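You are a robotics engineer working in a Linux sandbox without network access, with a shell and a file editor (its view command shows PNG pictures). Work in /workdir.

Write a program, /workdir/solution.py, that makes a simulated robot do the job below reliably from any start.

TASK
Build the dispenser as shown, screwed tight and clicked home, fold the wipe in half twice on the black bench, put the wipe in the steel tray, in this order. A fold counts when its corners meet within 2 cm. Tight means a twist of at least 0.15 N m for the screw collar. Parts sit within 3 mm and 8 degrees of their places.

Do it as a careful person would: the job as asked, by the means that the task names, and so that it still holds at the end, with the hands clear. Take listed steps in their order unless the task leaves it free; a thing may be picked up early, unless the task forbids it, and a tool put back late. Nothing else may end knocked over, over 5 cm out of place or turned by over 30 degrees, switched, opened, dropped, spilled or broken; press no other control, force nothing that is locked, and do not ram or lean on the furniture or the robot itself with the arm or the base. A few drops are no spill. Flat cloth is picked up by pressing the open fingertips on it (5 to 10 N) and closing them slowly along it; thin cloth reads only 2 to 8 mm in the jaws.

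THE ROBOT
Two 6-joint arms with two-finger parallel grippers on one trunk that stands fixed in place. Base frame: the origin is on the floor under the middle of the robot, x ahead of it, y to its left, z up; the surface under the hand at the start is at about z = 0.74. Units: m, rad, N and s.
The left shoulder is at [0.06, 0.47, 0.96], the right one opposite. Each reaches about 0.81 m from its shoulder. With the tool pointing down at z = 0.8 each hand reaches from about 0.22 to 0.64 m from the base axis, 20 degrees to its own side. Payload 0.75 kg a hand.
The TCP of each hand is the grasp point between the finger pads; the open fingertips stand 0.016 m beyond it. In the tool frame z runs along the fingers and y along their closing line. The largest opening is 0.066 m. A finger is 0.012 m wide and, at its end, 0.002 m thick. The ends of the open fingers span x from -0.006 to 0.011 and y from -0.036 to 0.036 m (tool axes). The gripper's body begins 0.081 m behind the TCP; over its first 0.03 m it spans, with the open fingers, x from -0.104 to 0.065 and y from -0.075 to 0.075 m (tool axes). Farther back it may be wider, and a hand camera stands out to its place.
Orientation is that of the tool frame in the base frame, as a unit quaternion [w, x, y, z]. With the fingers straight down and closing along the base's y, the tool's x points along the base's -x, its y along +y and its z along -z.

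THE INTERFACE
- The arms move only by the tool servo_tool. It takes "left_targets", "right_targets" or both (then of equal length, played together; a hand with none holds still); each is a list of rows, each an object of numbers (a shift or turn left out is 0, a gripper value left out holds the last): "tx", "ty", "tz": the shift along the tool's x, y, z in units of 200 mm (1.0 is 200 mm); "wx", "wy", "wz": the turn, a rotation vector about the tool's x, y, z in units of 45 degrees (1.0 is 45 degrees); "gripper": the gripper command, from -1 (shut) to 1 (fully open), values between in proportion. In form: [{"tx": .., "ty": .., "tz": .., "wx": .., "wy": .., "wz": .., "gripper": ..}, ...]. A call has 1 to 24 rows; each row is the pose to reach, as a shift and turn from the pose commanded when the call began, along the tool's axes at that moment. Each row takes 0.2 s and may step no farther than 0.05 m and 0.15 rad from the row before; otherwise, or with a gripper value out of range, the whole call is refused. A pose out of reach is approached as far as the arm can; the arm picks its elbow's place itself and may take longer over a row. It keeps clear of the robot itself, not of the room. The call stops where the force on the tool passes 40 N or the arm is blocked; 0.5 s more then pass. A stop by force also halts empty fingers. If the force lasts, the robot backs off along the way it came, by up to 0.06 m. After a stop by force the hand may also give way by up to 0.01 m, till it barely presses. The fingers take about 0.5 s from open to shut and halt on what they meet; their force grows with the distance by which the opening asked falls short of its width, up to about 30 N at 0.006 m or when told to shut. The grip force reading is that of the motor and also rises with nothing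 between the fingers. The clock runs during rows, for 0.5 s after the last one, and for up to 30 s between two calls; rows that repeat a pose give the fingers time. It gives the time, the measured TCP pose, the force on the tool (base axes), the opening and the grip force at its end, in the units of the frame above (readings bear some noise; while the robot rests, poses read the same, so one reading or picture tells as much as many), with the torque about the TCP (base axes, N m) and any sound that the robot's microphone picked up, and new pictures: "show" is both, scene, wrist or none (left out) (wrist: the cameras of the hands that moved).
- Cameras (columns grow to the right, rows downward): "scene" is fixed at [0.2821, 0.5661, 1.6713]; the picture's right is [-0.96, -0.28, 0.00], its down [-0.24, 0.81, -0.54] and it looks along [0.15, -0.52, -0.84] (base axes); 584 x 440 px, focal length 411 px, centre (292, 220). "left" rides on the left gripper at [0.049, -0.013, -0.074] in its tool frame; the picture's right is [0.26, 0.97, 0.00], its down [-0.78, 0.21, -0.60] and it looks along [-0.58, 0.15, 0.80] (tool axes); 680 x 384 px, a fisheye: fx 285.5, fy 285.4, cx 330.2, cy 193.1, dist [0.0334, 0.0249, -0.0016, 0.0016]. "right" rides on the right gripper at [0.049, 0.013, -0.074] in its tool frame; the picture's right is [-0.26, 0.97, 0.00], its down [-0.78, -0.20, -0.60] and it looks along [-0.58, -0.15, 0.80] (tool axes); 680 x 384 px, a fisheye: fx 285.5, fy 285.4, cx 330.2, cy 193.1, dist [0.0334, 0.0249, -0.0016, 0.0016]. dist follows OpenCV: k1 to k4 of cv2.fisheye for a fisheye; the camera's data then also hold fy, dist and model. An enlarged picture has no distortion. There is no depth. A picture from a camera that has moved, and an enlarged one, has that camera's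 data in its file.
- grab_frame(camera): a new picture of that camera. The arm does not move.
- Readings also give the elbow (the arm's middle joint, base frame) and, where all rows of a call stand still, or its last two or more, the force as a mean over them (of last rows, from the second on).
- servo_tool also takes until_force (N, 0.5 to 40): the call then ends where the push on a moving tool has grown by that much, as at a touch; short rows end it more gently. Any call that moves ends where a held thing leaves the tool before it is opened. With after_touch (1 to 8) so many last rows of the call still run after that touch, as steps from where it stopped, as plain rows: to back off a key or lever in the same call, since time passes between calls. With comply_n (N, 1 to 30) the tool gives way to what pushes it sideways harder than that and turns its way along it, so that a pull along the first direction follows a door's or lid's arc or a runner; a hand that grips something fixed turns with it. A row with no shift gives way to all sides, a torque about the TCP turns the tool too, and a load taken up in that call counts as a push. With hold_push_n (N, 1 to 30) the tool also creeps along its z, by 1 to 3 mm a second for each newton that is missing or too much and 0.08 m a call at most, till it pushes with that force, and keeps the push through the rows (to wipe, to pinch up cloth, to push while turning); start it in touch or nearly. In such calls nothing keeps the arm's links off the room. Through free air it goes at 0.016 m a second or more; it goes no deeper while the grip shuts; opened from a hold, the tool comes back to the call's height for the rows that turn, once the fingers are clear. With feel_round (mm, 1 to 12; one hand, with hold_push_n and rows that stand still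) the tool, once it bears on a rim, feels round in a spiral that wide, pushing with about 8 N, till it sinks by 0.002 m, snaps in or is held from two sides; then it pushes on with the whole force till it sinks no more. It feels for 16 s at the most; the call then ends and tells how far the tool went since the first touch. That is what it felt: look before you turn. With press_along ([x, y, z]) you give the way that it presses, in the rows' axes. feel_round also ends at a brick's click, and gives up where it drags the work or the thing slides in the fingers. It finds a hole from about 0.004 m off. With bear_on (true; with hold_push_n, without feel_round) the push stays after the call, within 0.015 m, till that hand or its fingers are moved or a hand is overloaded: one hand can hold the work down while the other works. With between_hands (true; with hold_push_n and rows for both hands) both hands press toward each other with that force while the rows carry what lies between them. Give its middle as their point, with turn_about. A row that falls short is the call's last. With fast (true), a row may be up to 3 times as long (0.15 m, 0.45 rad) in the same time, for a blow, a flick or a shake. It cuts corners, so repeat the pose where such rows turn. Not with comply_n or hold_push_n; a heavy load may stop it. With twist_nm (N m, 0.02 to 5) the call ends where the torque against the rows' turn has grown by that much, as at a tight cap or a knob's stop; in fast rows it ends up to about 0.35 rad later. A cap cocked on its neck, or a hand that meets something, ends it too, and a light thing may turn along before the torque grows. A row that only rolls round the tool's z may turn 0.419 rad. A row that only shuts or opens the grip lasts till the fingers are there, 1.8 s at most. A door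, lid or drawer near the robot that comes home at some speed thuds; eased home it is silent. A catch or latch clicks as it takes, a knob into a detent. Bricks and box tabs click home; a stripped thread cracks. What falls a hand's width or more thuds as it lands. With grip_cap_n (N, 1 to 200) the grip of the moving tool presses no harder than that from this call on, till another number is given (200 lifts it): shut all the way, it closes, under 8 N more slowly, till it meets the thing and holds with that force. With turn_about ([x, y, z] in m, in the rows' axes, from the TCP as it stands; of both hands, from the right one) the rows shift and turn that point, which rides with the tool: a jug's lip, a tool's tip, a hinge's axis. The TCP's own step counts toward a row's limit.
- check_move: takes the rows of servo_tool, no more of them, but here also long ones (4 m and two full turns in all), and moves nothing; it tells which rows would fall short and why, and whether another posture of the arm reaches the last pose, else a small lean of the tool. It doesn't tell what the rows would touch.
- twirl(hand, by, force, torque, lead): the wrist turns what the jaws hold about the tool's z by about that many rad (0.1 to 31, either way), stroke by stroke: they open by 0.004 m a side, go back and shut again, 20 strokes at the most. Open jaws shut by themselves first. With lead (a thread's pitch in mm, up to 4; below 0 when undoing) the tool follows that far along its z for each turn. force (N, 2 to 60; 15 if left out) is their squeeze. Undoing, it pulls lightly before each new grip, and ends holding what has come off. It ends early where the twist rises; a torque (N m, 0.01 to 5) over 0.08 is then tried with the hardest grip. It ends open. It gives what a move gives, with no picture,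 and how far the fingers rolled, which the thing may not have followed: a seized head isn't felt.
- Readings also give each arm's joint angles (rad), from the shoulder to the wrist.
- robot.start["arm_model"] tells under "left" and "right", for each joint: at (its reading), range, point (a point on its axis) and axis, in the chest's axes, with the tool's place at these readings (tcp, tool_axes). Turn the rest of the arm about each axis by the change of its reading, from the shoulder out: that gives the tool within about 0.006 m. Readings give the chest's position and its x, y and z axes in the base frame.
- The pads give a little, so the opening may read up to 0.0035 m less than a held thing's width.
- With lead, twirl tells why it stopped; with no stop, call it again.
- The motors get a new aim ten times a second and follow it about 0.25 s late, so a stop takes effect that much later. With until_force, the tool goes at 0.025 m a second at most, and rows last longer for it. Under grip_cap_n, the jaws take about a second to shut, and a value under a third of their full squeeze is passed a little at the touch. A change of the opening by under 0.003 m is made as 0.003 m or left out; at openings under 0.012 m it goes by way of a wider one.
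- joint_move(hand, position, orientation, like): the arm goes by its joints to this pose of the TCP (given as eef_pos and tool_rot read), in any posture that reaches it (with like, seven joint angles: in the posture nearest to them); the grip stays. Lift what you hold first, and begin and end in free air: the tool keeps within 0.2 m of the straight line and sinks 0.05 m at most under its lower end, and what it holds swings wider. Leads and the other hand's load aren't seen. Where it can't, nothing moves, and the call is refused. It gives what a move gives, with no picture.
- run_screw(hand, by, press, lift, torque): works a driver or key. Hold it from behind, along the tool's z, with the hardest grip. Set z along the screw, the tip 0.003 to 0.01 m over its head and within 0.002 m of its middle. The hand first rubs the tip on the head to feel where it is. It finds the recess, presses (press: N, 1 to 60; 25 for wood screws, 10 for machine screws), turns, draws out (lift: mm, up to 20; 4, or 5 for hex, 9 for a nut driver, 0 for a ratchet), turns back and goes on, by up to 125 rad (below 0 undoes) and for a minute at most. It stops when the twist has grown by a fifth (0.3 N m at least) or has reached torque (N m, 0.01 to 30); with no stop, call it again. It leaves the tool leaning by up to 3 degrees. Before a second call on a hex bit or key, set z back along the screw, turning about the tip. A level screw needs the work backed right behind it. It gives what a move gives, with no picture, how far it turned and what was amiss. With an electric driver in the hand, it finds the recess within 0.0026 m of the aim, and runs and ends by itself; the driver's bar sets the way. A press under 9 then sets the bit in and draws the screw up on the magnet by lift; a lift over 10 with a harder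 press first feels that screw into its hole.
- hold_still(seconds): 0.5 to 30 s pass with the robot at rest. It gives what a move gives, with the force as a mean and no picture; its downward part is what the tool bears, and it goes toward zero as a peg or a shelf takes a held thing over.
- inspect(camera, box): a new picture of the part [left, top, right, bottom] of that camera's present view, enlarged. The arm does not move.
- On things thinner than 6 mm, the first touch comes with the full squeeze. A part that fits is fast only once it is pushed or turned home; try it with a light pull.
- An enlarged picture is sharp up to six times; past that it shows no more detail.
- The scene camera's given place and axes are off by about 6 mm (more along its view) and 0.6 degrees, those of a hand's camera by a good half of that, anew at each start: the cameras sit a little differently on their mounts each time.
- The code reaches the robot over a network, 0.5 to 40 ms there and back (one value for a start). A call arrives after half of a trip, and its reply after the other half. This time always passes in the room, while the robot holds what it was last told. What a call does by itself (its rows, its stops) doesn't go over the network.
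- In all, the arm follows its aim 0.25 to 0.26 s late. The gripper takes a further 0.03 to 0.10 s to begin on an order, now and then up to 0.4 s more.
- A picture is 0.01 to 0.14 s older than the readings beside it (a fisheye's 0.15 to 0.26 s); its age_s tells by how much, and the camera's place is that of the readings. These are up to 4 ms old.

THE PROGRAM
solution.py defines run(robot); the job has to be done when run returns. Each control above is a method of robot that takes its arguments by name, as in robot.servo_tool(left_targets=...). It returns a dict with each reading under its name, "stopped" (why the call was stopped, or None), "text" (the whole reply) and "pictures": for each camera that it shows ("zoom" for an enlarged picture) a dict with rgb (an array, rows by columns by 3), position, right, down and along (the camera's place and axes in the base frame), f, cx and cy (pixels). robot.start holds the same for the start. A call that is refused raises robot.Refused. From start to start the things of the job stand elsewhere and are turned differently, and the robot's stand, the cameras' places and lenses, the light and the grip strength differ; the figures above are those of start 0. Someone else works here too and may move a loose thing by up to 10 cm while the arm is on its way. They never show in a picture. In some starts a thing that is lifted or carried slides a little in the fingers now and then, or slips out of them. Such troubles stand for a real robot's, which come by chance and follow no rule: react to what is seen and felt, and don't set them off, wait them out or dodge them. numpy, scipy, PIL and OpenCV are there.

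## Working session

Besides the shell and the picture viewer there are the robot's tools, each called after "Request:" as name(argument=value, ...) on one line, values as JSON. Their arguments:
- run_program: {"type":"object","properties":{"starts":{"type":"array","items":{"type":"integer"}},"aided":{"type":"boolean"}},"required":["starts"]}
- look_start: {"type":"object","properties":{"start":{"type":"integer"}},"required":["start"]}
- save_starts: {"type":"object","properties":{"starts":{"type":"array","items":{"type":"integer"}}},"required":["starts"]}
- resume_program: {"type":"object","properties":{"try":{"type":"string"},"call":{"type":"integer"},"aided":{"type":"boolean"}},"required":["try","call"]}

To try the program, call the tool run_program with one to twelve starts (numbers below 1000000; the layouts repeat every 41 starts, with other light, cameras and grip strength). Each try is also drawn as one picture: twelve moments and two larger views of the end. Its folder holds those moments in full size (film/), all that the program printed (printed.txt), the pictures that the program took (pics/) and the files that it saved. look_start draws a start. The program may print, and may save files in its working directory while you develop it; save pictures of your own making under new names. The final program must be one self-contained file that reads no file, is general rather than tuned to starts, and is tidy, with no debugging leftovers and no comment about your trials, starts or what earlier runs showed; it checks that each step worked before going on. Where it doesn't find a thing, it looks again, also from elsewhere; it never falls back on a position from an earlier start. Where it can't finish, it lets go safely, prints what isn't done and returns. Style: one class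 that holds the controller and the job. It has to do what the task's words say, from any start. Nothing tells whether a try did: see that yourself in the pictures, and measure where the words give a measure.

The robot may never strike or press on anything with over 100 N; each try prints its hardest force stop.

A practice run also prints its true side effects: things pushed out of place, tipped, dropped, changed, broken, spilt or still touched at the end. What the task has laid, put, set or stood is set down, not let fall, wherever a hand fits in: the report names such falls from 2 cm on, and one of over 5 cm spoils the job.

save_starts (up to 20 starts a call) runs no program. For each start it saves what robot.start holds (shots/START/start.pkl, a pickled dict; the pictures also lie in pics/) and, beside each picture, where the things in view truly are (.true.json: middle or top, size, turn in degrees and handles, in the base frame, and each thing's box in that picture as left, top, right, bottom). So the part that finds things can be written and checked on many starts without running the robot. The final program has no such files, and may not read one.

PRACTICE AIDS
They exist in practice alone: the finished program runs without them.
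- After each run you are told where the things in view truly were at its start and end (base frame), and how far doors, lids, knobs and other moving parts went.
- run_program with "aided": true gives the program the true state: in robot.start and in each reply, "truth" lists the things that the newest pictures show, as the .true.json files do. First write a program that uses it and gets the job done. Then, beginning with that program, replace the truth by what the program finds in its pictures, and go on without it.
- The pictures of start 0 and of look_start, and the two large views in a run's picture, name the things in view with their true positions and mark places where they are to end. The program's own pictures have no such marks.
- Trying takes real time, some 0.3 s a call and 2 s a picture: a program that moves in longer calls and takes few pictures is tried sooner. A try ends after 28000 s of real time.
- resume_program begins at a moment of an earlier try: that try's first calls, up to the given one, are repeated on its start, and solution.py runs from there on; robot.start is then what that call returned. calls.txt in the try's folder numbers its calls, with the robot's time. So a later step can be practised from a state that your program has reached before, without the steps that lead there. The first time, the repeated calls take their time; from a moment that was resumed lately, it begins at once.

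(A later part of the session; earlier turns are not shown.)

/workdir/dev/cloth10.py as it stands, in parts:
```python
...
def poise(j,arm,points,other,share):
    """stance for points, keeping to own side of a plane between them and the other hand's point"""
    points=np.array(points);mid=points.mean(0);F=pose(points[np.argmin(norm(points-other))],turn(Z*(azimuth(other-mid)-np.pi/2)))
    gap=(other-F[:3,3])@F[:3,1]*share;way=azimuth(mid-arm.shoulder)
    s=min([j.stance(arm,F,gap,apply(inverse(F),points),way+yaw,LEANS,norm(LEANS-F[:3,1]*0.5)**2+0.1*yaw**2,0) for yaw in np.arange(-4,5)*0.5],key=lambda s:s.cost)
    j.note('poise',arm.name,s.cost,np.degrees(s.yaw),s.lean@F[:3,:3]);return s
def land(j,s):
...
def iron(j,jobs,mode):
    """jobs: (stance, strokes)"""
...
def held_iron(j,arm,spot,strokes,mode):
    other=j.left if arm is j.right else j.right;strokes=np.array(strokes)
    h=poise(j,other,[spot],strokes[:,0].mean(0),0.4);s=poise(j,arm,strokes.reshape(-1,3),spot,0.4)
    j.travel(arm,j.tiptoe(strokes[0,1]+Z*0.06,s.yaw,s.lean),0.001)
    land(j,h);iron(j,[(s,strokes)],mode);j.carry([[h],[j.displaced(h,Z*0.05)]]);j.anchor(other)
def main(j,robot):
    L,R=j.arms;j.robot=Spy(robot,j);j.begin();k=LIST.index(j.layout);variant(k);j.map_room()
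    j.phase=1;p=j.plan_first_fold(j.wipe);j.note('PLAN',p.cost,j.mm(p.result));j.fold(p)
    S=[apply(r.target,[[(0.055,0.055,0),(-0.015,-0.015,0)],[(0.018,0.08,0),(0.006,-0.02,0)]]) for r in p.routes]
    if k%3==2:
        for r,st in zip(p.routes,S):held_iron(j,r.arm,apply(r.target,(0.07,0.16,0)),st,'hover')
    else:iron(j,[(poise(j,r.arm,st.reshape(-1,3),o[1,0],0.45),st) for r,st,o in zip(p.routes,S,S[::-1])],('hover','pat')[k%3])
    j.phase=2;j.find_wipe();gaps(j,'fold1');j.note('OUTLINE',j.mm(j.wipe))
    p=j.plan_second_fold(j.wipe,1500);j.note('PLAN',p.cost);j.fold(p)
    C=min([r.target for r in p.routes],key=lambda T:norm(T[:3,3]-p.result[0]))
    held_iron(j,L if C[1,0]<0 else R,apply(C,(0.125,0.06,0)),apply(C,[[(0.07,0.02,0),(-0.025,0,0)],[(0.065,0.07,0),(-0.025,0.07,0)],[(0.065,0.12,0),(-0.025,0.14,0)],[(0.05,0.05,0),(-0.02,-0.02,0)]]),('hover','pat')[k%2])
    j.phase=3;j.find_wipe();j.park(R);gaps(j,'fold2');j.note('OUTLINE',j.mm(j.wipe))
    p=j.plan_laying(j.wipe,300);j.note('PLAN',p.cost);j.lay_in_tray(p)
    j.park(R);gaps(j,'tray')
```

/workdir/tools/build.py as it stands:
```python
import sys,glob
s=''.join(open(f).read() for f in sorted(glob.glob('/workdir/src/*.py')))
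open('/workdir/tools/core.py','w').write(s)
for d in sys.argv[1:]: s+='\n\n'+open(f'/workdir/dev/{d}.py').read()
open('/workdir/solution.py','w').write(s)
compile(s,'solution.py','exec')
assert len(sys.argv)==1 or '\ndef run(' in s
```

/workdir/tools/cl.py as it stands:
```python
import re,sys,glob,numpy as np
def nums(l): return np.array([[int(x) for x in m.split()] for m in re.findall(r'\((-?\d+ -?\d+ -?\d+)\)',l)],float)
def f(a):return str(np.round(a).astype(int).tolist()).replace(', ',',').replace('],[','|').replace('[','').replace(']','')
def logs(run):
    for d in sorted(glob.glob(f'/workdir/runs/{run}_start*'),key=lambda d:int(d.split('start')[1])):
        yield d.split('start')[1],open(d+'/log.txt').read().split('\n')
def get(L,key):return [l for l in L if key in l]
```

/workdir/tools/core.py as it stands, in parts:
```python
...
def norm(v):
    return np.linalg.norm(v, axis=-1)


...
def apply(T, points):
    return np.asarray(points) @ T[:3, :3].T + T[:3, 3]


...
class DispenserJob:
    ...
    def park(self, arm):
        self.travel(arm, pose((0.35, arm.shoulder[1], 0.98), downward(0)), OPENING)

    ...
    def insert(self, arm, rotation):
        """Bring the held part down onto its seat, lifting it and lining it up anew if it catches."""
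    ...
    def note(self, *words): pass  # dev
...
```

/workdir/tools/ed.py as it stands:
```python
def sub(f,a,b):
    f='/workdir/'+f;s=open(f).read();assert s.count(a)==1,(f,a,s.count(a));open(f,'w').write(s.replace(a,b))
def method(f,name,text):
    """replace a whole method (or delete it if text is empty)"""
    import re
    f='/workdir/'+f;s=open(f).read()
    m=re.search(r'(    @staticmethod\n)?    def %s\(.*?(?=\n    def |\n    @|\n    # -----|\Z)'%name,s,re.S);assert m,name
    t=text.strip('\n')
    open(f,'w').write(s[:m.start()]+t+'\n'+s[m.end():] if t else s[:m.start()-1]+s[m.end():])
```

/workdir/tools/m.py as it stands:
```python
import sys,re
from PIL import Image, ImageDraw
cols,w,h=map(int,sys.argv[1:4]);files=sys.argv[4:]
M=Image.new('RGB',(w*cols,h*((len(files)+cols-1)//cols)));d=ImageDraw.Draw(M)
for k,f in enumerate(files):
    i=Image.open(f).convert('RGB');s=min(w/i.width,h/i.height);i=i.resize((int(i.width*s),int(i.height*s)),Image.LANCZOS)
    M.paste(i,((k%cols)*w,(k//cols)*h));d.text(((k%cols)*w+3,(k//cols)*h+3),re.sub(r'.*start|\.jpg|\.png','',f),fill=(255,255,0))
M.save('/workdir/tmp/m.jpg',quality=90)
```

```bash
cd /workdir && cat src/70_wipe.py; cat dev/util.py; cat tmp/e1.py tmp/e2.py
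```

```text
    # ------------------------------------------------------------------ seeing the wipe

    @staticmethod
    def paleness(view, colours):
        """How much brighter and bluer than the bench in a view these colours are: about 1 for the wipe."""
        pixels = view.rgb[::4, ::4].reshape(-1, 3)
        share = pixels[:, 1] / np.percentile(pixels[:, 1], 98)
        ratios = np.log((colours + 5) / (np.median(pixels[np.abs(share - 0.48) < 0.17], axis=0) + 5))
        red, green, blue = np.moveaxis(ratios, -1, 0)
        return np.maximum(green, 0.1 * green) + 1.4 * np.maximum(green + blue - 2 * red, 0)

    def cloth(self, views, centre, reach, cell):
        """Points of the largest pale patch on the bench within reach of a centre, and points seen to be bare."""
        counts = np.full(2, 4 * int(reach / cell / 2))
        origin = centre[:2] - (counts - 1) * cell / 2
        points = np.dstack([origin + np.moveaxis(np.indices(counts), 0, 2) * cell, np.full(counts, BENCH)])
        votes = 0
        for view in views:
            image, weight = self.chart(view, origin, cell, counts, BENCH + 0.003)
            votes += weight * np.sign(self.paleness(view, cv2.GaussianBlur(image, (0, 0), 0.8)) - 0.5)
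        free = (self.room_at(points) > 0) & (np.abs(apply(inverse(self.places['tray'].pose), points)).max(2) > 0.112)
        patches, _ = ndimage.label(ndimage.binary_opening((votes > 0) & free))
        return points[patches == np.bincount(patches.ravel(), minlength=2)[1:].argmax() + 1], points[votes < 0]

    def find_wipe(self):
        """Look down on the wipe and renew the places of its corners."""
        arm, centre = self.right, self.wipe.mean(0)
        way = azimuth(centre - arm.shoulder)
        spot = arm.shoulder + heading(way) * np.clip(norm((centre - arm.shoulder)[:2]) - 0.12, 0.3, 0.45)
        self.park(self.left)
        views = self.tour(arm, [(*spot[:2], 0.97, way + yaw, lean, way) for yaw, lean in ((0.6, 0), (0, -0.35), (-0.6, 0))])
        points, _ = self.cloth(views, centre, 0.32, 0.002)
        self.show_cloth('wipe', views, centre, 0.32, 0.002, points)  # dev
        first = self.bisector(self.corner(self.wipe, 0, 1)) + np.pi
        first += wrap(np.radians(cv2.minAreaRect(points[:, :2].astype(np.float32))[2] + 45) - first, np.pi / 2)
        step = -np.sign(np.linalg.det(self.corner(self.wipe, 0, 1))) * np.pi / 2
        self.wipe = np.array([self.apex(points, heading(first + i * step)) for i in range(4)])

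    @staticmethod
    def apex(points, outward):
        """Where the two edges meet that bound the points at a right-angled corner."""
        sides = [heading(azimuth(outward) + way * np.pi / 4) for way in (-1, 1)]
        near = points[points @ outward > (points @ outward).max() - 0.018]
        return Z * BENCH + sum(side * np.percentile(near @ side, 99) for side in sides)

    def find_corner(self, arm, corner, reach):
        """How far from its supposed place the hand's camera shows a corner of the wipe, or None if it doesn't."""
        view, point = self.look(arm), corner[:3, 3]
        points, bare = self.cloth([view], point, reach + 0.025, 0.001)
        self.show_cloth('corner', [view], point, reach + 0.025, 0.001, points)  # dev
        if len(points) < 300:
            return None
        apex = self.apex(points, -heading(self.bisector(corner)))
        return apex - point if np.sum(norm(bare - apex) < 0.015) > 300 and norm(apex - point) < reach else None

    # ------------------------------------------------------------------ planning for the wipe

    @staticmethod
    def corner(outline, index, other):
        """The frame of a corner of an outline: its y runs along the edge to the other corner, its x along the second."""
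        edges = unit(outline[[(2 * index - other) % 4, other % 4]] - outline[index])
        return pose(outline[index], np.vstack([edges, Z]).T)

    @staticmethod
    def crease(outline):
        """The frame at the middle of the side between an outline's last two corners; its x points inward."""
        along = unit(outline[3] - outline[2])
        inward = np.cross(along, Z) * np.sign(np.cross(along, Z) @ (outline[0] - outline[2]))
        return pose(outline[2:].mean(0), turn(Z * azimuth(inward)))

    @staticmethod
    def bisector(corner):
        return azimuth(corner[:, 0] + corner[:, 1])

    @staticmethod
    def tiptoe(point, yaw, leans):
        """Tool poses with the fingertips at a point; a lean is a level vector, as long as the fingers lean that way."""
        T = np.zeros((*np.shape(leans)[:-1], 4, 4)) + np.eye(4)
        T[..., :3, :3] = Rotation.from_rotvec(np.cross(leans, Z)).as_matrix() @ downward(yaw)
        return shifted(T, point - T[..., :3, :3] @ TIP + Z * 0.005 * np.abs(T[..., 2, :1]))

    def map_room(self):
        """Note for each cell over the bench how far it is from the nearest thing."""
        tops, rim = np.full(MAP_SIZE[:2], -1), apply(self.places['tray'].pose, resample(FORMS['tray'].lines[0], CELL)[0])
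        cells = np.clip(np.round((np.vstack([self.obstacles('tray'), rim]) - MAP_ORIGIN) / CELL).astype(int), 0, MAP_SIZE - 1)
        np.maximum.at(tops, tuple(cells[:, :2].T), cells[:, 2])
        self.room = ndimage.distance_transform_edt(ndimage.grey_closing(tops, 5)[..., None] < np.arange(MAP_SIZE[2])) * CELL

    def room_at(self, points):
        cells = np.clip(((points - MAP_ORIGIN) / CELL + 0.5).astype(int), 0, MAP_SIZE - 1)
        return self.room[cells[..., 0], cells[..., 1], cells[..., 2]]

    def stance(self, arm, corner, gap, spots, yaw, leans, costs, opening=0.02):
        """The cheapest of these leans with which the fingertips can stand at spots in a corner's frame.

        The hand keeps within gap of the corner on the side of the other hand.
        """
        probes = HAND_PROBES[:, :3] + np.outer(HAND_PROBES[:, 4], Y * opening)
        for point in apply(corner, spots):
            T = self.tiptoe(point, yaw, leans)
            q, strain = self.joints(arm, T), self.strain(arm, T)
            costs = costs + strain ** 2 + 100 * (strain > 0.95) * strain + 100 * (np.abs(q[:, 5] - q[:, 0] + yaw) > np.pi)
            chosen = costs < costs.min() + 50
            T, q, leans, costs = T[chosen], q[chosen], leans[chosen], costs[chosen]
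            hand = probes @ T[:, :3, :3].transpose(0, 2, 1) + T[:, None, :3, 3]
            pitch = q[:, 1:3].sum(1, keepdims=True)
            forearm = (T[:, :3, 3] - arm.lengths[2] * T[:, :3, 2]
                       - np.arange(0, 0.25, 0.04)[:, None, None] * (heading(q[:, 0]) * np.sin(pitch) + Z * np.cos(pitch)))
            room = np.minimum((self.room_at(hand) - HAND_PROBES[:, 3]).min(1), self.room_at(forearm).min(0) - 0.05)
            room = np.minimum(room, gap - ((hand - corner[:3, 3]) @ corner[:3, 1]).max(1))
            floor = (hand[..., 2] - HAND_PROBES[:, 3]).min(1) - BENCH + 0.012
            lack = np.maximum(0, -np.minimum(room, floor))
            costs = costs + 0.5 * np.exp(-np.maximum(room, 0) / 0.01) + 100 * (lack > 0) + 1e4 * lack
        best = costs.argmin()
        return Record(arm=arm, point=apply(corner, spots[0]), yaw=yaw, lean=leans[best], cost=costs[best])

    def pinching(self, route):
        """The stance for pinching the wipe at the start of a route, with both fingertips down."""
        source, style, options = route.source, route.style, []
        spots, wanted = np.add(style.bite, [(0, 0, 0), style.slide]), source[:3, :3] @ style.lean
        for skew in (-0.2, 0, 0.2):
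            leans = np.outer(np.arange(-20, 21) * 0.05, heading(route.yaw + skew))
            options.append(self.stance(route.arm, source, style.gap, spots, route.yaw + skew, leans,
                                       style.care * norm(leans - wanted) ** 2 + 12 * skew ** 2, style.opening))
        return min(options, key=lambda option: option.cost)

    def passing(self, route, stop):
        """The stance at a stop of a hand's route."""
        target, (*spot, swivel, along, across, care) = route.target, stop
        yaw = route.yaw + route.turn + swivel * np.sign(np.linalg.det(target))
        leans = (LEANS + [along, across, 0]) @ target[:3, :3].T
        return self.stance(route.arm, target, route.style.gap, [spot], yaw, leans, care * norm(LEANS) ** 2)

    def watching(self, route, stop):
        """A stance at this stop from which the hand's camera shows the bench round the route's target."""
        here, options = self.tool(route.arm), []
        view, spots = self.imagine(route.arm, here), apply(route.target, lathe((0, 15), (0, 40))[::6])
        for change in np.mgrid[-2:3, -1:2, -1:2].reshape(3, -1).T * 0.3:
            stance = self.passing(route, np.add(stop, [0, 0, 0, *change, 0]))
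            seen = self.in_sight(view, apply(here @ inverse(self.tiptoe(stance.point, stance.yaw, stance.lean)), spots))
            stance.cost += change @ change + 5 * np.mean(~seen)
            options.append(stance)
        return min(options, key=lambda option: option.cost)

    def plan_route(self, arm, source, target, style, limit):
        """How a hand, either way round, can bring a part of the wipe from source to target at a cost under the limit."""
        best, way = Record(cost=np.inf), azimuth(source[:3, 3] - arm.shoulder)
        for yaw in way + wrap(azimuth(source[:3, :3] @ style.facing) - way + np.array([0, np.pi])):
            route = Record(arm=arm, source=source, target=target, style=style, yaw=yaw, cost=0,
                           turn=wrap(azimuth(target[:, 1]) - azimuth(source[:, 1])))
            for stop in (style.close[-1], None, *style.lay[::2]):
                if route.cost < min(limit, best.cost):
                    route.cost += (self.passing(route, stop) if stop else self.pinching(route)).cost
            if route.cost < min(limit, best.cost):
                best = route
        return best

    def plan_routes(self, before, after, sources, targets, style, limit):
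        """How both hands can bring two corners of one outline to two corners of another."""
        plan = Record(cost=0, routes=[])
        for arm, way in zip(self.arms, (1, -1)):
            plan.routes.append(self.plan_route(arm, self.corner(before, *sources[::way]), self.corner(after, *targets[::way]),
                                               style, limit - plan.cost))
            plan.cost += plan.routes[-1].cost
        return plan

    def spare_room(self, outline):
        """How far the wipe would lie from the things on the bench and from its front edge."""
        rim = resample(outline, 0.015)[0]
        return min(self.room_at(rim).min(), outline[:, 0].min() - self.places['nest'].pose[0, 3] + NEST_SETBACK)

    def plan_laying(self, outline, limit=100):
        """How to draw the folded wipe by its second crease over the near rim of the tray and into its middle."""
        tray, source = self.places['tray'].pose, self.crease(outline)
        way = np.pi / 2 + wrap(azimuth(tray[:, 0]), np.pi / 2)
        target = pose(tray[:3, 3] - heading(way) * HALVED[2, 0] / 2, turn(Z * way))
        tail = apply(inverse(target), apply(source, X * 0.1))
        cost = 2 * angle_between(source, target) ** 2 + 100 * tail[1] ** 2
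        route = self.plan_route(self.right, source, target, TRAY_LAYING, limit - cost)
        return Record(cost=cost + route.cost, routes=[route])

    def plan_second_fold(self, outline, limit=100):
        """How to turn one end of the halved wipe over onto the other; corners 0 and 1 are those of its open side."""
        best = Record(cost=np.inf)
        for end in ([0, 3], [1, 2]):
            sources = sorted(end, key=lambda i: -outline[i, 1])
            targets = [i ^ 1 for i in sources]
            after = outline + unit(outline[sources[0]] - outline[targets[0]]) * SECOND_FOLD.haul
            after[sources] = (after[sources] + after[targets]) / 2
            room = self.spare_room(after)
            if room > 0.008:
                result = after[sorted(targets) + end[::-1]]
                cost = 0.02 / room + self.plan_laying(result, limit).cost
                plan = self.plan_routes(outline, after, sources, targets, SECOND_FOLD, min(limit, best.cost) - cost)
                if plan.cost < np.inf:
                    best = Record(cost=plan.cost + cost, routes=plan.routes, result=result)
        return best

    def plan_first_fold(self, outline):
        """How to lift the open wipe by one side, lay half of it down and bring that side back onto the other."""
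        best, places = Record(cost=100), []
        for x, y, yaw in np.mgrid[0.22:0.62:0.02, -0.24:0.2:0.02, -np.pi:np.pi:np.pi / 12].reshape(3, -1).T:
            after = apply(pose((x, y, BENCH), turn(Z * yaw)), HALVED)
            room = self.spare_room(after)
            if room > 0.015:
                places.append((0.04 / room, after))
        for cost, after in sorted(places, key=lambda place: norm(place[1].mean(0)[:2] - [0.45, 0]))[:500]:
            cost += self.plan_second_fold(after, best.cost - cost).cost
            for i in range(4):
                sources, targets = ([i, (i + 1) % 4], [0, 1]) if outline[i, 1] > outline[(i + 1) % 4, 1] else ([(i + 1) % 4, i], [1, 0])
                change = wrap(azimuth(after[1] - after[0]) - azimuth(outline[(i + 1) % 4] - outline[i]))
                if abs(change) < 2.0 and cost < best.cost:
                    plan = self.plan_routes(outline, after, sources, targets, FIRST_FOLD, best.cost - cost)
                    if plan.cost + cost < best.cost:
                        best = Record(cost=plan.cost + cost, routes=plan.routes, result=after)
        return best

    # ------------------------------------------------------------------ handling the wipe

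    @staticmethod
    def displaced(stance, shift):
        return Record(**{**vars(stance), 'point': stance.point + shift})

    def touch_down(self, arm, goal):
        """Set the open fingertips on the bench and bear on them."""
        self.move(arm, shifted(goal, Z * 0.012), speed=0.01, relax=True)
        self.settle(arm, shifted(goal, Z * 0.012), TIP, 0.0015)
        self.move(arm, shifted(goal, -Z * 0.001), speed=0.005, free=False, steady=True)
        for _ in range(4):
            before = self.tool(arm)
            self.press(arm, TIP, 4)
            self.note('touch', arm.name, offset(goal, before, TIP)[:3], offset(goal, self.tool(arm), TIP)[:3], 'roll', self.tool(arm)[2, 1], arm.force)  # dev
            if offset(before, self.tool(arm), TIP)[2] > -0.0012:
                break

    def gather(self, routes):
        """Shut the jaws slowly along the bench, giving way inward as the corners rise between them."""
        starts = [self.tool(route.arm) for route in routes]
        for _ in range(4):
            widths, moves = np.r_[np.arange(0, max(route.arm.width for route in routes), 0.005)[::-1], 0, 0], []
            for route, start in zip(routes, starts):
                arm, slide = route.arm, route.source[:3, :3] @ route.style.slide
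                openings = np.minimum(widths, arm.width)
                path = [self.joints(arm, shifted(start, slide * (1 - opening / route.style.opening))) for opening in openings]
                moves.append((arm, path + self.loading(arm, TIP, 3), openings))
            if not self.drive(moves, free=False, steady=True, grip_cap_n=200)['stopped']:
                break

    def posture(self, stance):
        return self.joints(stance.arm, self.tiptoe(stance.point, stance.yaw, stance.lean))

    def carry(self, stops, speed=0.016):
        """Move the hands together through the stops, each a list of stances; the fingertips go straight."""
        arms, postures, rows = [stance.arm for stance in stops[0]], np.array([list(map(self.posture, stop)) for stop in stops]), []
        for before, after in zip(postures, postures[1:]):
            ends = [(self.tool(arm, a), self.tool(arm, b)) for arm, a, b in zip(arms, before, after)]
            for share in self.eased(max(max(norm(offset(A, B, TIP)[:3]) / speed, angle_between(A, B) / 0.08) for A, B in ends)):
                poses = map(self.tool, arms, before + share * (after - before))
                rows.append([self.joints(arm, shifted(T, apply(A + share * (B - A) - T, TIP))) for arm, T, (A, B) in zip(arms, poses, ends)])
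        paths = np.swapaxes(rows, 0, 1)
        for _ in range(4):
            if not self.drive([(arm, path, None) for arm, path in zip(arms, paths)], free=False)['stopped']:
                return
            paths = paths[:, sum(norm(path - arm.q) for arm, path in zip(arms, paths)).argmin():]
        raise Mishap('a hand is blocked')

    def follow(self, routes, stops, speed=0.02, watch=False):
        """Move the hands on through these stops of their routes; with watch their cameras end on the targets."""
        stances = [[(self.watching if watch and stop is stops[-1] else self.passing)(route, stop) for route in routes] for stop in stops]
        self.note('stances', *[[(round(s.cost, 1), round(np.degrees(s.yaw)), *(np.linalg.solve(r.target[:3, :3], s.lean)[:2] * 100).round().astype(int).tolist()) for r, s in zip(routes, both)] for both in stances])  # dev
        self.carry([[route.stance for route in routes]] + stances, speed)
        for route, stance in zip(routes, stances[-1]):
            route.stance = stance

    def straddle(self, route):
        """Set a hand's fingertips on either side of what it is to pinch."""
        arm, stance = route.arm, self.pinching(route)
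        self.travel(arm, self.tiptoe(stance.point + Z * 0.035, stance.yaw, stance.lean), route.style.opening)
        miss = None if route.style is TRAY_LAYING else self.find_corner(arm, route.source, 0.04)
        if miss is not None:
            route.source = shifted(route.source, miss)
        stance = route.stance = self.pinching(route)
        self.note('stance', arm.name, stance.point, 'yaw', np.degrees(stance.yaw), 'lean', stance.lean @ heading(self.bisector(route.source)), 'cost', stance.cost, 'seen', miss)  # dev
        self.touch_down(arm, self.tiptoe(stance.point, stance.yaw, stance.lean))

    def pinch(self, routes):
        """Take hold of the wipe where the routes begin and lift it a little."""
        for _ in range(4):
            for route in routes:
                self.straddle(route)
            self.probe('wipe', 'set')  # dev
            self.gather(routes)
            self.probe('wipe', 'shut')  # dev
            down = [self.displaced(route.stance, apply(self.tool(route.arm), TIP) - route.stance.point) for route in routes]
            for route, stance in zip(routes, down):
                route.stance = self.displaced(stance, route.source[:3, :3] @ [0.005, 0, 0.035])
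            self.carry([down, [route.stance for route in routes]], 0.012)
            for route in routes:
                self.anchor(route.arm)
            self.probe('wipe', 'held', [route.arm for route in routes])  # dev
            routes = [route for route in routes if route.arm.width < 0.0006]
            if not routes:
                return
        raise Mishap("the wipe can't be pinched")

    def release(self, routes):
        """Open the jaws no more than the cloth needs and draw the fingers out of it."""
        self.call('servo_tool', **{route.arm.name + '_targets': [{'gripper': self.grip_value(route.style.slack)}] * 3 for route in routes})
        self.probe('wipe', 'open', [routes[0].arm])  # dev
        self.carry([[route.stance for route in routes],
                    [self.displaced(route.stance, Z * 0.015 - self.tool(route.arm)[:3, 2] * 0.035) for route in routes]], 0.01)
        self.probe('wipe', 'laid', [route.arm for route in routes])  # dev

    def aim_at_corners(self, routes, reach):
        """Look where the corners lie that the held ones are to meet."""
        misses = np.array([self.seen(route, self.find_corner(route.arm, route.target, reach)) for route in routes])
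        along = unit(sum(route.target[:3, 0] for route in routes))
        ahead = np.outer(misses @ along, along)
        for route, shift in zip(routes, ahead + (misses - ahead).mean(0)):
            route.target = shifted(route.target, shift)

    def fold(self, plan):
        routes, style = plan.routes, plan.routes[0].style
        self.routes = routes  # dev
        self.pinch(routes)
        self.follow(routes, style.lay, watch=True)
        self.probe('wipe', 'crease')  # dev
        self.aim_at_corners(routes, 0.07)
        self.follow(routes, style.close[:-2], watch=True)
        self.probe('wipe', 'mid')  # dev
        self.aim_at_corners(routes, 0.03)
        self.follow(routes, style.close[-2:], 0.012)
        self.probe('wipe', 'down', self.arms)  # dev
        self.release(routes)
        self.wipe = plan.result

    def lay_in_tray(self, plan):
        routes, style = plan.routes, plan.routes[0].style
        self.routes = routes  # dev
        self.pinch(routes)
        self.follow(routes, style.lay, 0.014)
        self.probe('wipe', 'mid')  # dev
        self.follow(routes, style.close, 0.014)
        self.probe('wipe', 'down')  # dev
        self.release(routes)

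    def show_cloth(self, *words): pass  # dev
import pickle,time,traceback
np.set_printoptions(precision=4,suppress=True,linewidth=200)
NAMES=dict(bottle='dispenser bottle',pump='dispenser pump',sleeve='travel lock sleeve',collar='screw collar',dish='pump dish',cover='dust cover',wipe='wipe',tray='steel tray',stand='pump stand')
KNOWN=('clock','left_','right_','chest','stops so far','left joints allow','right joints allow')
class Dev(DispenserJob):
    n=0;calls=0;clock=0;snaps=True
    def __init__(self,robot):
        DispenserJob.__init__(self,robot);self.scene0={k:v for k,v in robot.start['pictures']['scene'].items() if k!='rgb'}
    def call(self,control,**a):
        r=DispenserJob.call(self,control,**a);self.clock=r['clock'];self.calls+=1
        x=[l for l in r['text'].split('\n') if l and not l.startswith(KNOWN)]
        if x:self.note('  !!',control,' | '.join(x))
        return r
    def look(self,*a,**k):
        self.calls+=1;return DispenserJob.look(self,*a,**k)
    def note(self,*w):
        def f(x):
            if isinstance(x,np.ndarray) and x.dtype.kind=='f':return str(np.round(x*1000,1) if abs(x).max()<0.3 else np.round(x,3))
            if isinstance(x,float):return '%.4f'%x
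            if isinstance(x,(tuple,list)):return '('+' '.join(map(f,x))+')'
            return str(x)
        open('log.txt','a').write('%d %.0fs '%(self.calls,self.clock)+' '.join(map(f,w))+'\n')
    def trace(self,tag,view,form,fit,guess,others=()):
        self.note(tag,'sup %.2f n %d'%(fit.support,fit.count),offset(guess,fit.pose,form.middle),'at',apply(fit.pose,form.middle),'#%d'%self.n)
        im=view.rgb[...,::-1].clip(0,255).astype(np.uint8).copy();e=self.edges(view,form,fit.pose,others)
        for p in self.project(view,apply(fit.pose,e.points)):cv2.circle(im,tuple(np.round(p*16).astype(int).tolist()),22,(255,0,255),-1,cv2.LINE_AA,4)
        cv2.imwrite('t%02d_%s.jpg'%(self.n,tag.replace(' ','_')),im)
        pickle.dump(dict(view={**vars(view),'arm':view.arm.name,'smooth':None,'rgb':cv2.imencode('.jpg',view.rgb.clip(0,255).astype(np.uint8),[1,96])[1]},errors=view.arm.errors.copy(),guess=guess,fit=vars(fit),others=[([k for k in FORMS if FORMS[k] is f][0],T) for f,T in others]),open('t%02d.pkl'%self.n,'wb'));self.n+=1
    def snap(self,tag,c,size):
        sc=self.scene0;C=self.given_pose(sc);self.calls+=1
        d=apply(inverse(C),c);u=np.clip(sc['cx']+sc['f']*d[0]/d[2],20,564);v=np.clip(sc['cy']+sc['f']*d[1]/d[2],20,420);h=size/d[2]*sc['f']
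        r=self.robot.inspect(camera='scene',box=[float(x) for x in(max(0,u-h*1.33),max(0,v-h),min(584,u+h*1.33),min(440,v+h))])
        cv2.imwrite('t%02d_%s.jpg'%(self.n,tag),r['pictures']['zoom']['rgb'][...,::-1]);self.n+=1
        return {k:t for t in r.get('truth',[]) for k in NAMES if NAMES[k]==t['name']}
    def probe(self,name,tag):
        if tag=='slipped':
            T=self.snap(name+'_'+tag,self.tool(self.left)[:3,3],0.15);self.note('TRUTH slipped',self.tool(self.left)[:3,3],T.get(name));return
        if name in('bottle','pump') and tag!='done':return
        T=self.snap(name+'_'+tag,self.places['nest'].pose[:3,3]+Z*0.085,0.075)
        if 'bottle' in T:
            b=np.array(T['bottle']['centre']);self.note('TRUTH',name,tag,'bottle',b,T['bottle']['tilt'],T['bottle']['yaw'],*[(k,np.array(T[k]['centre'])-b,T[k]['tilt'],T[k]['yaw']) for k in STEPS if k in T and k in('pump',name) and k!='bottle' and norm((T[k]['centre']-b)[:2])<0.03],'#%d'%(self.n-1))
    def save(self,tag):
        keep={k:v for k,v in vars(self).items() if k!='robot'}
        class P(pickle.Pickler):
            def persistent_id(s,o):
                if isinstance(o,Record):
                    for k in FORMS:
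                        if FORMS[k] is o:return k
        P(open('state_%s.pkl'%tag,'wb')).dump(keep);self.note('SAVED',tag)
    @classmethod
    def load(cls,robot,data):
        import io
        class U(pickle.Unpickler):
            def persistent_load(s,k):return FORMS[k]
        j=cls.__new__(cls);vars(j).update(U(io.BytesIO(data)).load());j.robot=robot;return j
import sys,re;sys.path.insert(0,'tools')
from cl import *
run,ph=sys.argv[1:3];LIST=[0,3,5,9,18,7,8,10,12,4,15,2]
D=dict(logs(run))
for s in LIST:
    if str(s) not in D:continue
    L=D[str(s)];print('== start',s,'k',LIST.index(s),[l.split('GAPS')[1] for l in get(L,'GAPS')][int(ph)-1:int(ph)])
    for h in 'lr':
        o=[]
        for l in get(L,f'AT {ph} '):
            w=l.split()
            if w[5]==h and w[4] in sys.argv[3:]:o.append(w[4]+' '+f(nums(l))+(' w'+w[-1] if w[4] in('held','down') else ''))
        if o:print('  ',h,'  '.join(o))
import sys,re;sys.path.insert(0,'tools')
from cl import *
import numpy as np
LIST=[0,3,5,9,18,7,8,10,12,4,15,2]
for run in sys.argv[1:]:
  D=dict(logs(run))
  for s in LIST:
    L=D.get(str(s));o=get(L,'OUTLINE') if L else []
    if len(o)<2:continue
    P=lambda l:np.array([[int(x) for x in g.split()] for g in re.findall(r'\((-?\d+ -?\d+ -?\d+)\)',l)],float)
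    O1=P(o[0])[:4];O=P(o[1])[:4];own=P(get(L,'WIPE fold2')[0])[:4]
    C,M,Oo,N=O;y=(Oo-N)/np.linalg.norm(Oo-N);x=np.array([y[1],-y[0],0]);x*=np.sign(x@(C-N))
    r=lambda p:(int((p-N)@x),int((p-N)@y),int(p[2]))
    print(run,s,'half',[int(np.linalg.norm(O1[i]-O1[(i+1)%4])) for i in range(4)],'ON',int(np.linalg.norm(Oo-N)),'M',r(M)[:2],'corners',[r(p) for p in own])
```

```bash
cd /workdir && export OMP_NUM_THREADS=1 OPENBLAS_NUM_THREADS=1 && python - <<'E'
import sys;sys.path.insert(0,'tools')
from ed import *
sub('dev/cloth10.py',"""    held_iron(j,L if C[1,0]<0 else R,apply(C,(0.125,0.06,0)),apply(C,[[(0.07,0.02,0),(-0.025,0,0)],[(0.065,0.07,0),(-0.025,0.07,0)],[(0.065,0.12,0),(-0.025,0.14,0)],[(0.05,0.05,0),(-0.02,-0.02,0)]]),('hover','pat')[k%2])
""","""    mode=(k+k//3)%3;j.note('MODE',mode)
    for r in sorted(p.routes,key=lambda r:norm(r.target[:3,3]-p.result[0]))[::-1]:
        st=apply(r.target,[[(0.06,0.065,0),(-0.025,0.03,0)],[(0.06,0.045,0),(-0.02,-0.015,0)]])
        if mode==2:
            j.park(L if r.arm is R else R);iron(j,[(poise(j,r.arm,st.reshape(-1,3),apply(r.target,(0.5,0.5,0)),0.9),st)],'pat')
        else:held_iron(j,r.arm,apply(r.target,(0.115,0.125,0)),st,('hover','pat')[mode])
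""")
sub('dev/cloth10.py',"h=poise(j,other,[spot],strokes[:,0].mean(0),0.4);s=poise(j,arm,strokes.reshape(-1,3),spot,0.4)",
"h,s=min([(poise(j,other,[spot],strokes[:,0].mean(0),f),poise(j,arm,strokes.reshape(-1,3),spot,0.85-f)) for f in (0.15,0.42,0.7)],key=lambda p:p[0].cost+p[1].cost);j.note('POISE',[(x.arm.name,x.cost,np.degrees(x.yaw),x.lean) for x in (h,s)])")
sub('dev/cloth10.py',"    j.note('poise',arm.name,s.cost,np.degrees(s.yaw),s.lean@F[:3,:3]);return s","    return s")
E
python tools/build.py cache util cloth_util spy cloth10 && timeout 500 python tools/dry.py 0 | tail -5; grep -E "POISE|Trace|Error|PLAN|MODE" tmp/dry/log.txt; cat src/50_plan.py; cat tools/dry.py
```

```text
4 6s PLAN 10.5454 ((525 145 0) (311 -69 0) (413 -172 0) (628 43 0))
82 109s PLAN 8.3228
126 157s MODE 0
126 157s POISE ((left 0.3690 -86.2933 [ 0.75 -0.3   0.  ]) (right 432.4355 43.8964 [-0.15  0.6   0.  ]))
151 203s POISE ((right 0.4823 -43.3719 [-0.15  0.6   0.  ]) (left 0.7804 -46.6277 [ 0.15 -0.45  0.  ]))
188 264s PLAN 1.4051

    # ------------------------------------------------------------------ keeping clear

    def obstacles(self, *spared):
        """Points on all that stands on the bench, but for the named things."""
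        return np.vstack([ROBOT_STAND] + [apply(T, form.skin) for form, T in self.others(*spared) if form.bodies])

    @staticmethod
    def hand_points(T, opening):
        return apply(T, np.vstack([PALM_SKIN] + [(FINGER_SKIN + Y * opening / 2) * [1, side, 1] for side in (1, -1)]))

    def clearance(self, arm, T, opening, cloud, held=None):
        """Least room between the points and the arm at this pose, with what it holds; the palm keeps 8 mm more."""
        local = apply(inverse(T), cloud)
        local = local[norm(local + Z * 0.07) < 0.21]
        beside = local[norm(local + Z * 0.03) < 0.11]
        beside[:, 1] = np.abs(beside[:, 1]) - opening / 2
        tests = [(planes, local, 0.008) for planes in PALM_FACES] + [(planes, beside, 0) for planes in FINGER_FACES]
        rooms = [(points @ planes[:, :3].T + planes[:, 3]).max(1).min() - more for planes, points, more in tests if len(points)]
        if held and len(local):
            inside, corners = apply(inverse(held.pose), local), held.form.corners
            rooms.append(np.maximum(corners.min(0) - inside, inside - corners.max(0)).max(1).min())
            rooms.append(apply(T @ held.pose, corners)[:, 2].min() - BENCH)
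        q = self.joints(arm, T)
        forearm = -heading(q[0]) * np.sin(q[1] + q[2]) - Z * np.cos(q[1] + q[2])
        high = cloud[cloud[:, 2] > BENCH + 0.06] - apply(T, -Z * arm.lengths[2])
        rooms.append(norm(high - np.outer(np.clip(high @ forearm, 0, arm.lengths[1]), forearm)).min() - 0.045)
        return min(0.04, apply(T, np.vstack(PALM))[:, 2].min() - BENCH - 0.006, *rooms)

    def travel(self, arm, goal, opening=None):
        """Go to a pose in free air, over what stands in the way."""
        self.anchor(arm)
        other = self.left if arm is self.right else self.right
        start, cloud = self.tool(arm), np.vstack([self.obstacles(), self.hand_points(self.tool(other), other.width)])
        width = arm.width if opening is None else max(arm.width, opening)
        wanted = min(0.02, *[self.clearance(arm, T, width, cloud, arm.held) - 0.003 for T in (start, goal)])
        top = max(start[2, 3], goal[2, 3])
        detours = [[]] + [[shifted(T, Z * (top + rise - T[2, 3]) - X * back * (T[0, 3] > 0.45)) for T in (start, goal)]
                          for rise, back in ((0, 0), (0.04, 0), (0.08, 0), (0.04, 0.06), (0.12, 0), (0.12, 0.08))]
        best = (-np.inf, None)
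        for detour in detours:
            stops = [start] + [T for T in detour if min(norm((T - end)[:3, 3]) for end in (start, goal)) > 0.004] + [goal]
            path = np.vstack([self.line(arm, b, a) for a, b in zip(stops, stops[1:])])
            poses = [self.tool(arm, q) for q in path]
            room = min(self.clearance(arm, T, width, cloud, arm.held) - 0.05 * max(0, self.strain(arm, T) - 1.2) for T in poses)
            if room > best[0]:
                best = (room, path)
            if room >= wanted:
                break
        return self.drive([(arm, best[1], opening)], relax=True)

    def effort(self, arm, T, opening, cloud, rise):
        """Cost of coming down to a pose from so far above it; infinite if the arm can't or would hit something."""
        above = shifted(T, Z * rise)
        strain = max(self.strain(arm, T), self.strain(arm, above))
        if strain >= 1:
            return np.inf
        room = min(self.clearance(arm, shifted(T, Z * up), opening, cloud) for up in {0, min(0.012, rise), rise})
        return np.inf if room < 0.0005 else 2 * strain ** 2 + 0.005 / room

    # ------------------------------------------------------------------ choosing grasps

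    @staticmethod
    def grasp(height, roll, pitch):
        """The tool's pose in a part's frame: across its diameter at a height, pitched away from its axis."""
        R = turn(Z * roll) @ turn(Y * pitch) @ downward(0)
        return pose(Z * height - R @ PAD, R)

    @staticmethod
    def off_bench(T, opening):
        """The pose, raised if the fingertips would come too near the bench."""
        tips = apply(T, block((-1, 9), (-500 * opening - 2, 500 * opening + 2), (16,)))
        return shifted(T, Z * max(0, BENCH + 0.003 - tips[:, 2].min()))

    def plan_transfer(self, arm, name, grip, source, targets, rise, upright):
        """The best way to take a part from its pose to one of the target poses, or None.

        upright tells how much it matters that the tool stays near the part's axis.
        """
        height, span = grip
        opening, cloud = min(OPENING, span + 0.015), self.obstacles(name)
        level = azimuth(source[2, :3]) if abs(source[2, 2]) < 0.98 else azimuth(source[:3, :3].T @ (source[:3, 3] - arm.shoulder))
        options = []
        for pitch in np.radians(np.arange(-150, 151, 10)):
            end_on = 0.8 * np.exp(-((pitch - 0.5) / 0.22) ** 2)     # seen along its axis, a part's tilt doesn't show
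            for roll in level + np.arange(24) * np.pi / 12:
                T = self.off_bench(source @ self.grasp(height, roll, pitch), opening)
                if T[2, 2] < -0.6 and self.strain(arm, T) < 1:
                    twist = abs(self.joints(arm, T)[5] - arm.q[5])
                    cost = upright * pitch ** 2 + end_on + np.arccos(-T[2, 2]) ** 2 + 3 * T[2, 1] ** 2 + 0.04 * twist
                    options.append((cost, roll, pitch, T))
        best, ends = Record(cost=np.inf), {}
        for cost, roll, pitch, T in sorted(options, key=lambda option: option[0]):
            if cost < best.cost:
                cost += self.effort(arm, T, opening, cloud, 0.05)
            if cost >= best.cost:
                continue
            key = (roll if name == 'bottle' else 0.0, pitch)
            if key not in ends:
                poses = [target @ self.grasp(height, *key) for target in targets]
                ends[key] = [(self.effort(arm, end, opening, cloud, rise), end) for end in poses if end[2, 2] < -0.3]
            for effort, end in ends[key]:
                total = cost + effort + 0.04 * np.abs(self.joints(arm, end) - self.joints(arm, T))[3:].sum()
                if total < best.cost:
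                    best = Record(cost=total, start=T, end=end, pitch=pitch, point=Z * height, span=span, opening=opening)
        return best if best.cost < np.inf else None
"""Run solution.py against a crude stand-in robot, to catch coding slips."""
import sys,os,pickle,runpy,numpy as np,copy,shutil
from scipy.spatial.transform import Rotation as R
class Robot:
    class Refused(Exception):pass
    def __init__(s,n):
        s.start=pickle.load(open(f'/workdir/shots/{n}/start.pkl','rb'));s.st={k:v for k,v in s.start.items() if k!='pictures'}
        import json,glob
        t=json.load(open(glob.glob(f'/workdir/shots/{n}/pics/*scene*.true.json')[0]));s.truth=s.start['truth']=t if isinstance(t,list) else t.get('things',t.get('truth'))
        s.T={a:s.pose(s.st[a+'_eef_pos'],s.st[a+'_tool_rot']) for a in('left','right')};s.T0=copy.deepcopy(s.T)
    def pose(s,p,q):
        T=np.eye(4);T[:3,3]=p;T[:3,:3]=R.from_quat([*q[1:],q[0]]).as_matrix();return T
    def reply(s,**more):
        for a,T in s.T.items():
            q=R.from_matrix(T[:3,:3]).as_quat();s.st[a+'_eef_pos']=T[:3,3].tolist();s.st[a+'_tool_rot']=[q[3],*q[:3]]
        return dict(s.st,stopped=None,text='',truth=s.truth,**more)
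    def servo_tool(s,left_targets=None,right_targets=None,**o):
        if left_targets and right_targets:assert len(left_targets)==len(right_targets)
        for a,rows in(('left',left_targets),('right',right_targets)):
            if not rows:continue
            assert len(rows)<=24;last=np.eye(4)
            for r in rows:
                S=np.eye(4);S[:3,3]=[r.get(k,0)*.2 for k in('tx','ty','tz')];S[:3,:3]=R.from_rotvec([r.get(k,0)*np.pi/4 for k in('wx','wy','wz')]).as_matrix()
                D=np.linalg.inv(last)@S;last=S
                if np.linalg.norm(D[:3,3])>.05 or R.from_matrix(D[:3,:3]).magnitude()>.15:raise s.Refused('long row')
                if 'gripper' in r:s.st[a+'_grip_width']=max(0.002,(r['gripper']+1)*.033)
            s.T[a]=s.T[a]@last
        s.st['clock']+=0.5+0.2*len(left_targets or right_targets)
        return s.reply()
    def hold_still(s,seconds):s.st['clock']+=seconds;return s.reply()
    def joint_move(s,hand,position,orientation,like):s.T[hand]=s.pose(position,orientation);return s.reply()
    def pic(s,c):
        p=dict(s.start['pictures'][c])
        if c in s.T:
            D=s.T[c]@np.linalg.inv(s.T0[c]);p['position']=D[:3,:3]@p['position']+D[:3,3]
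            for k in('right','down','along'):p[k]=D[:3,:3]@p[k]
        return p
    def grab_frame(s,camera):return s.reply(pictures={camera:s.pic(camera)})
    def inspect(s,camera,box):return s.reply(pictures={'zoom':s.pic(camera)})
if __name__=='__main__':
    shutil.rmtree('/workdir/tmp/dry',ignore_errors=True);os.makedirs('/workdir/tmp/dry');os.chdir('/workdir/tmp/dry')
    g={};exec(compile(open('/workdir/solution.py').read(),'/workdir/solution.py','exec'),g);J=g['DispenserJob'];old=J.find_wipe
    def find_wipe(j,*a,**k):
        w=j.wipe.copy()
        try:r=old(j,*a,**k)
        finally:j.wipe=w
        return r
    J.find_wipe=find_wipe
    g['run'](Robot(int(sys.argv[1])))
```

```bash
cd /workdir && export OMP_NUM_THREADS=1 OPENBLAS_NUM_THREADS=1 && python - <<'E'
import sys;sys.path.insert(0,'tools')
from ed import *
sub('dev/cloth10.py',"for f in (0.15,0.42,0.7)],key=lambda p:p[0].cost+p[1].cost);j.note('POISE',[(x.arm.name,x.cost,np.degrees(x.yaw),x.lean) for x in (h,s)])",
"for f in (0.15,0.42,0.7) for arm,other in (j.arms,j.arms[::-1])],key=lambda p:p[0].cost+p[1].cost);j.note('POISE',[(x.arm.name,x.cost,np.degrees(x.yaw),x.lean) for x in (h,s)])\n    if h.cost+s.cost>150:return\n    arm,other=s.arm,h.arm;j.park(other)")
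E
python tools/build.py cache util cloth_util spy cloth10 && timeout 500 python tools/dry.py 0 | tail -5; grep -E "POISE|Trace|Error|PLAN|MODE" tmp/dry/log.txt; grep -n "def park" -A12 src/*.py; timeout 500 python tools/dry.py 5 | tail -5; grep -E "POISE|Trace|Error|PLAN|MODE" tmp/dry/log.txt
```

```text
4 6s PLAN 10.5454 ((525 145 0) (311 -69 0) (413 -172 0) (628 43 0))
82 109s PLAN 8.3228
126 157s MODE 0
126 157s POISE ((left 0.3690 -86.2933 [ 0.75 -0.3   0.  ]) (right 432.4355 43.8964 [-0.15  0.6   0.  ]))
126 157s POISE ((right 0.4823 -43.3719 [-0.15  0.6   0.  ]) (left 0.7804 -46.6277 [ 0.15 -0.45  0.  ]))
164 223s PLAN 1.4051
src/40_survey.py:198:    def park(self, arm):
src/40_survey.py-199-        self.travel(arm, pose((0.35, arm.shoulder[1], 0.98), downward(0)), OPENING)
4 6s PLAN 11.6160 ((526 189 0) (312 -25 0) (415 -128 0) (629 87 0))
50 59s POISE ((right 0.4590 108.2723 [0.15 0.75 0.  ]) (left 0.3620 -64.8052 [ 0.   -0.45  0.  ]))
74 102s POISE ((left 1.1764 9.1000 [-0.3  -0.75  0.  ]) (right 1.8920 145.3426 [0.  0.3 0. ]))
109 158s PLAN 9.6500
153 208s MODE 2
200 312s PLAN 2.0175
```

```bash
cd /workdir && ls runs/027_start0/ | tr '\n' ' '; python tools/m.py 4 480 360 $(for s in 0 3 5 9 18 7 8 10 4 15 2; do ls runs/027_start$s/t*_fold2.jpg; done)
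```

```text
calls.txt film film.png log.txt pics printed.txt solution.py t00.pkl t00_corner.jpg t01.pkl t01_corner.jpg t02_held.jpg t03_held.jpg t04_crease.jpg t05.pkl t05_corner.jpg t06.pkl t06_corner.jpg t07_mid.jpg t08.pkl t08_corner.jpg t09.pkl t09_corner.jpg t10_down.jpg t11_down.jpg t12_down.jpg t13_open.jpg t14_laid.jpg t15_laid.jpg t16.pkl t16_wipe.jpg t17_fold1.jpg t18.pkl t18_corner.jpg t19.pkl t19_corner.jpg t20_held.jpg t21_held.jpg t22_crease.jpg t23.pkl t23_corner.jpg t24.pkl t24_corner.jpg t25_mid.jpg t26.pkl t26_corner.jpg t27.pkl t27_corner.jpg t28_down.jpg t29_down.jpg t30_down.jpg t31_open.jpg t32_laid.jpg t33_laid.jpg t34.pkl t34_wipe.jpg t35_fold2.jpg t36_held.jpg t37_mid.jpg t38_down.jpg t39_open.jpg t40_laid.jpg t41_tray.jpg 
```

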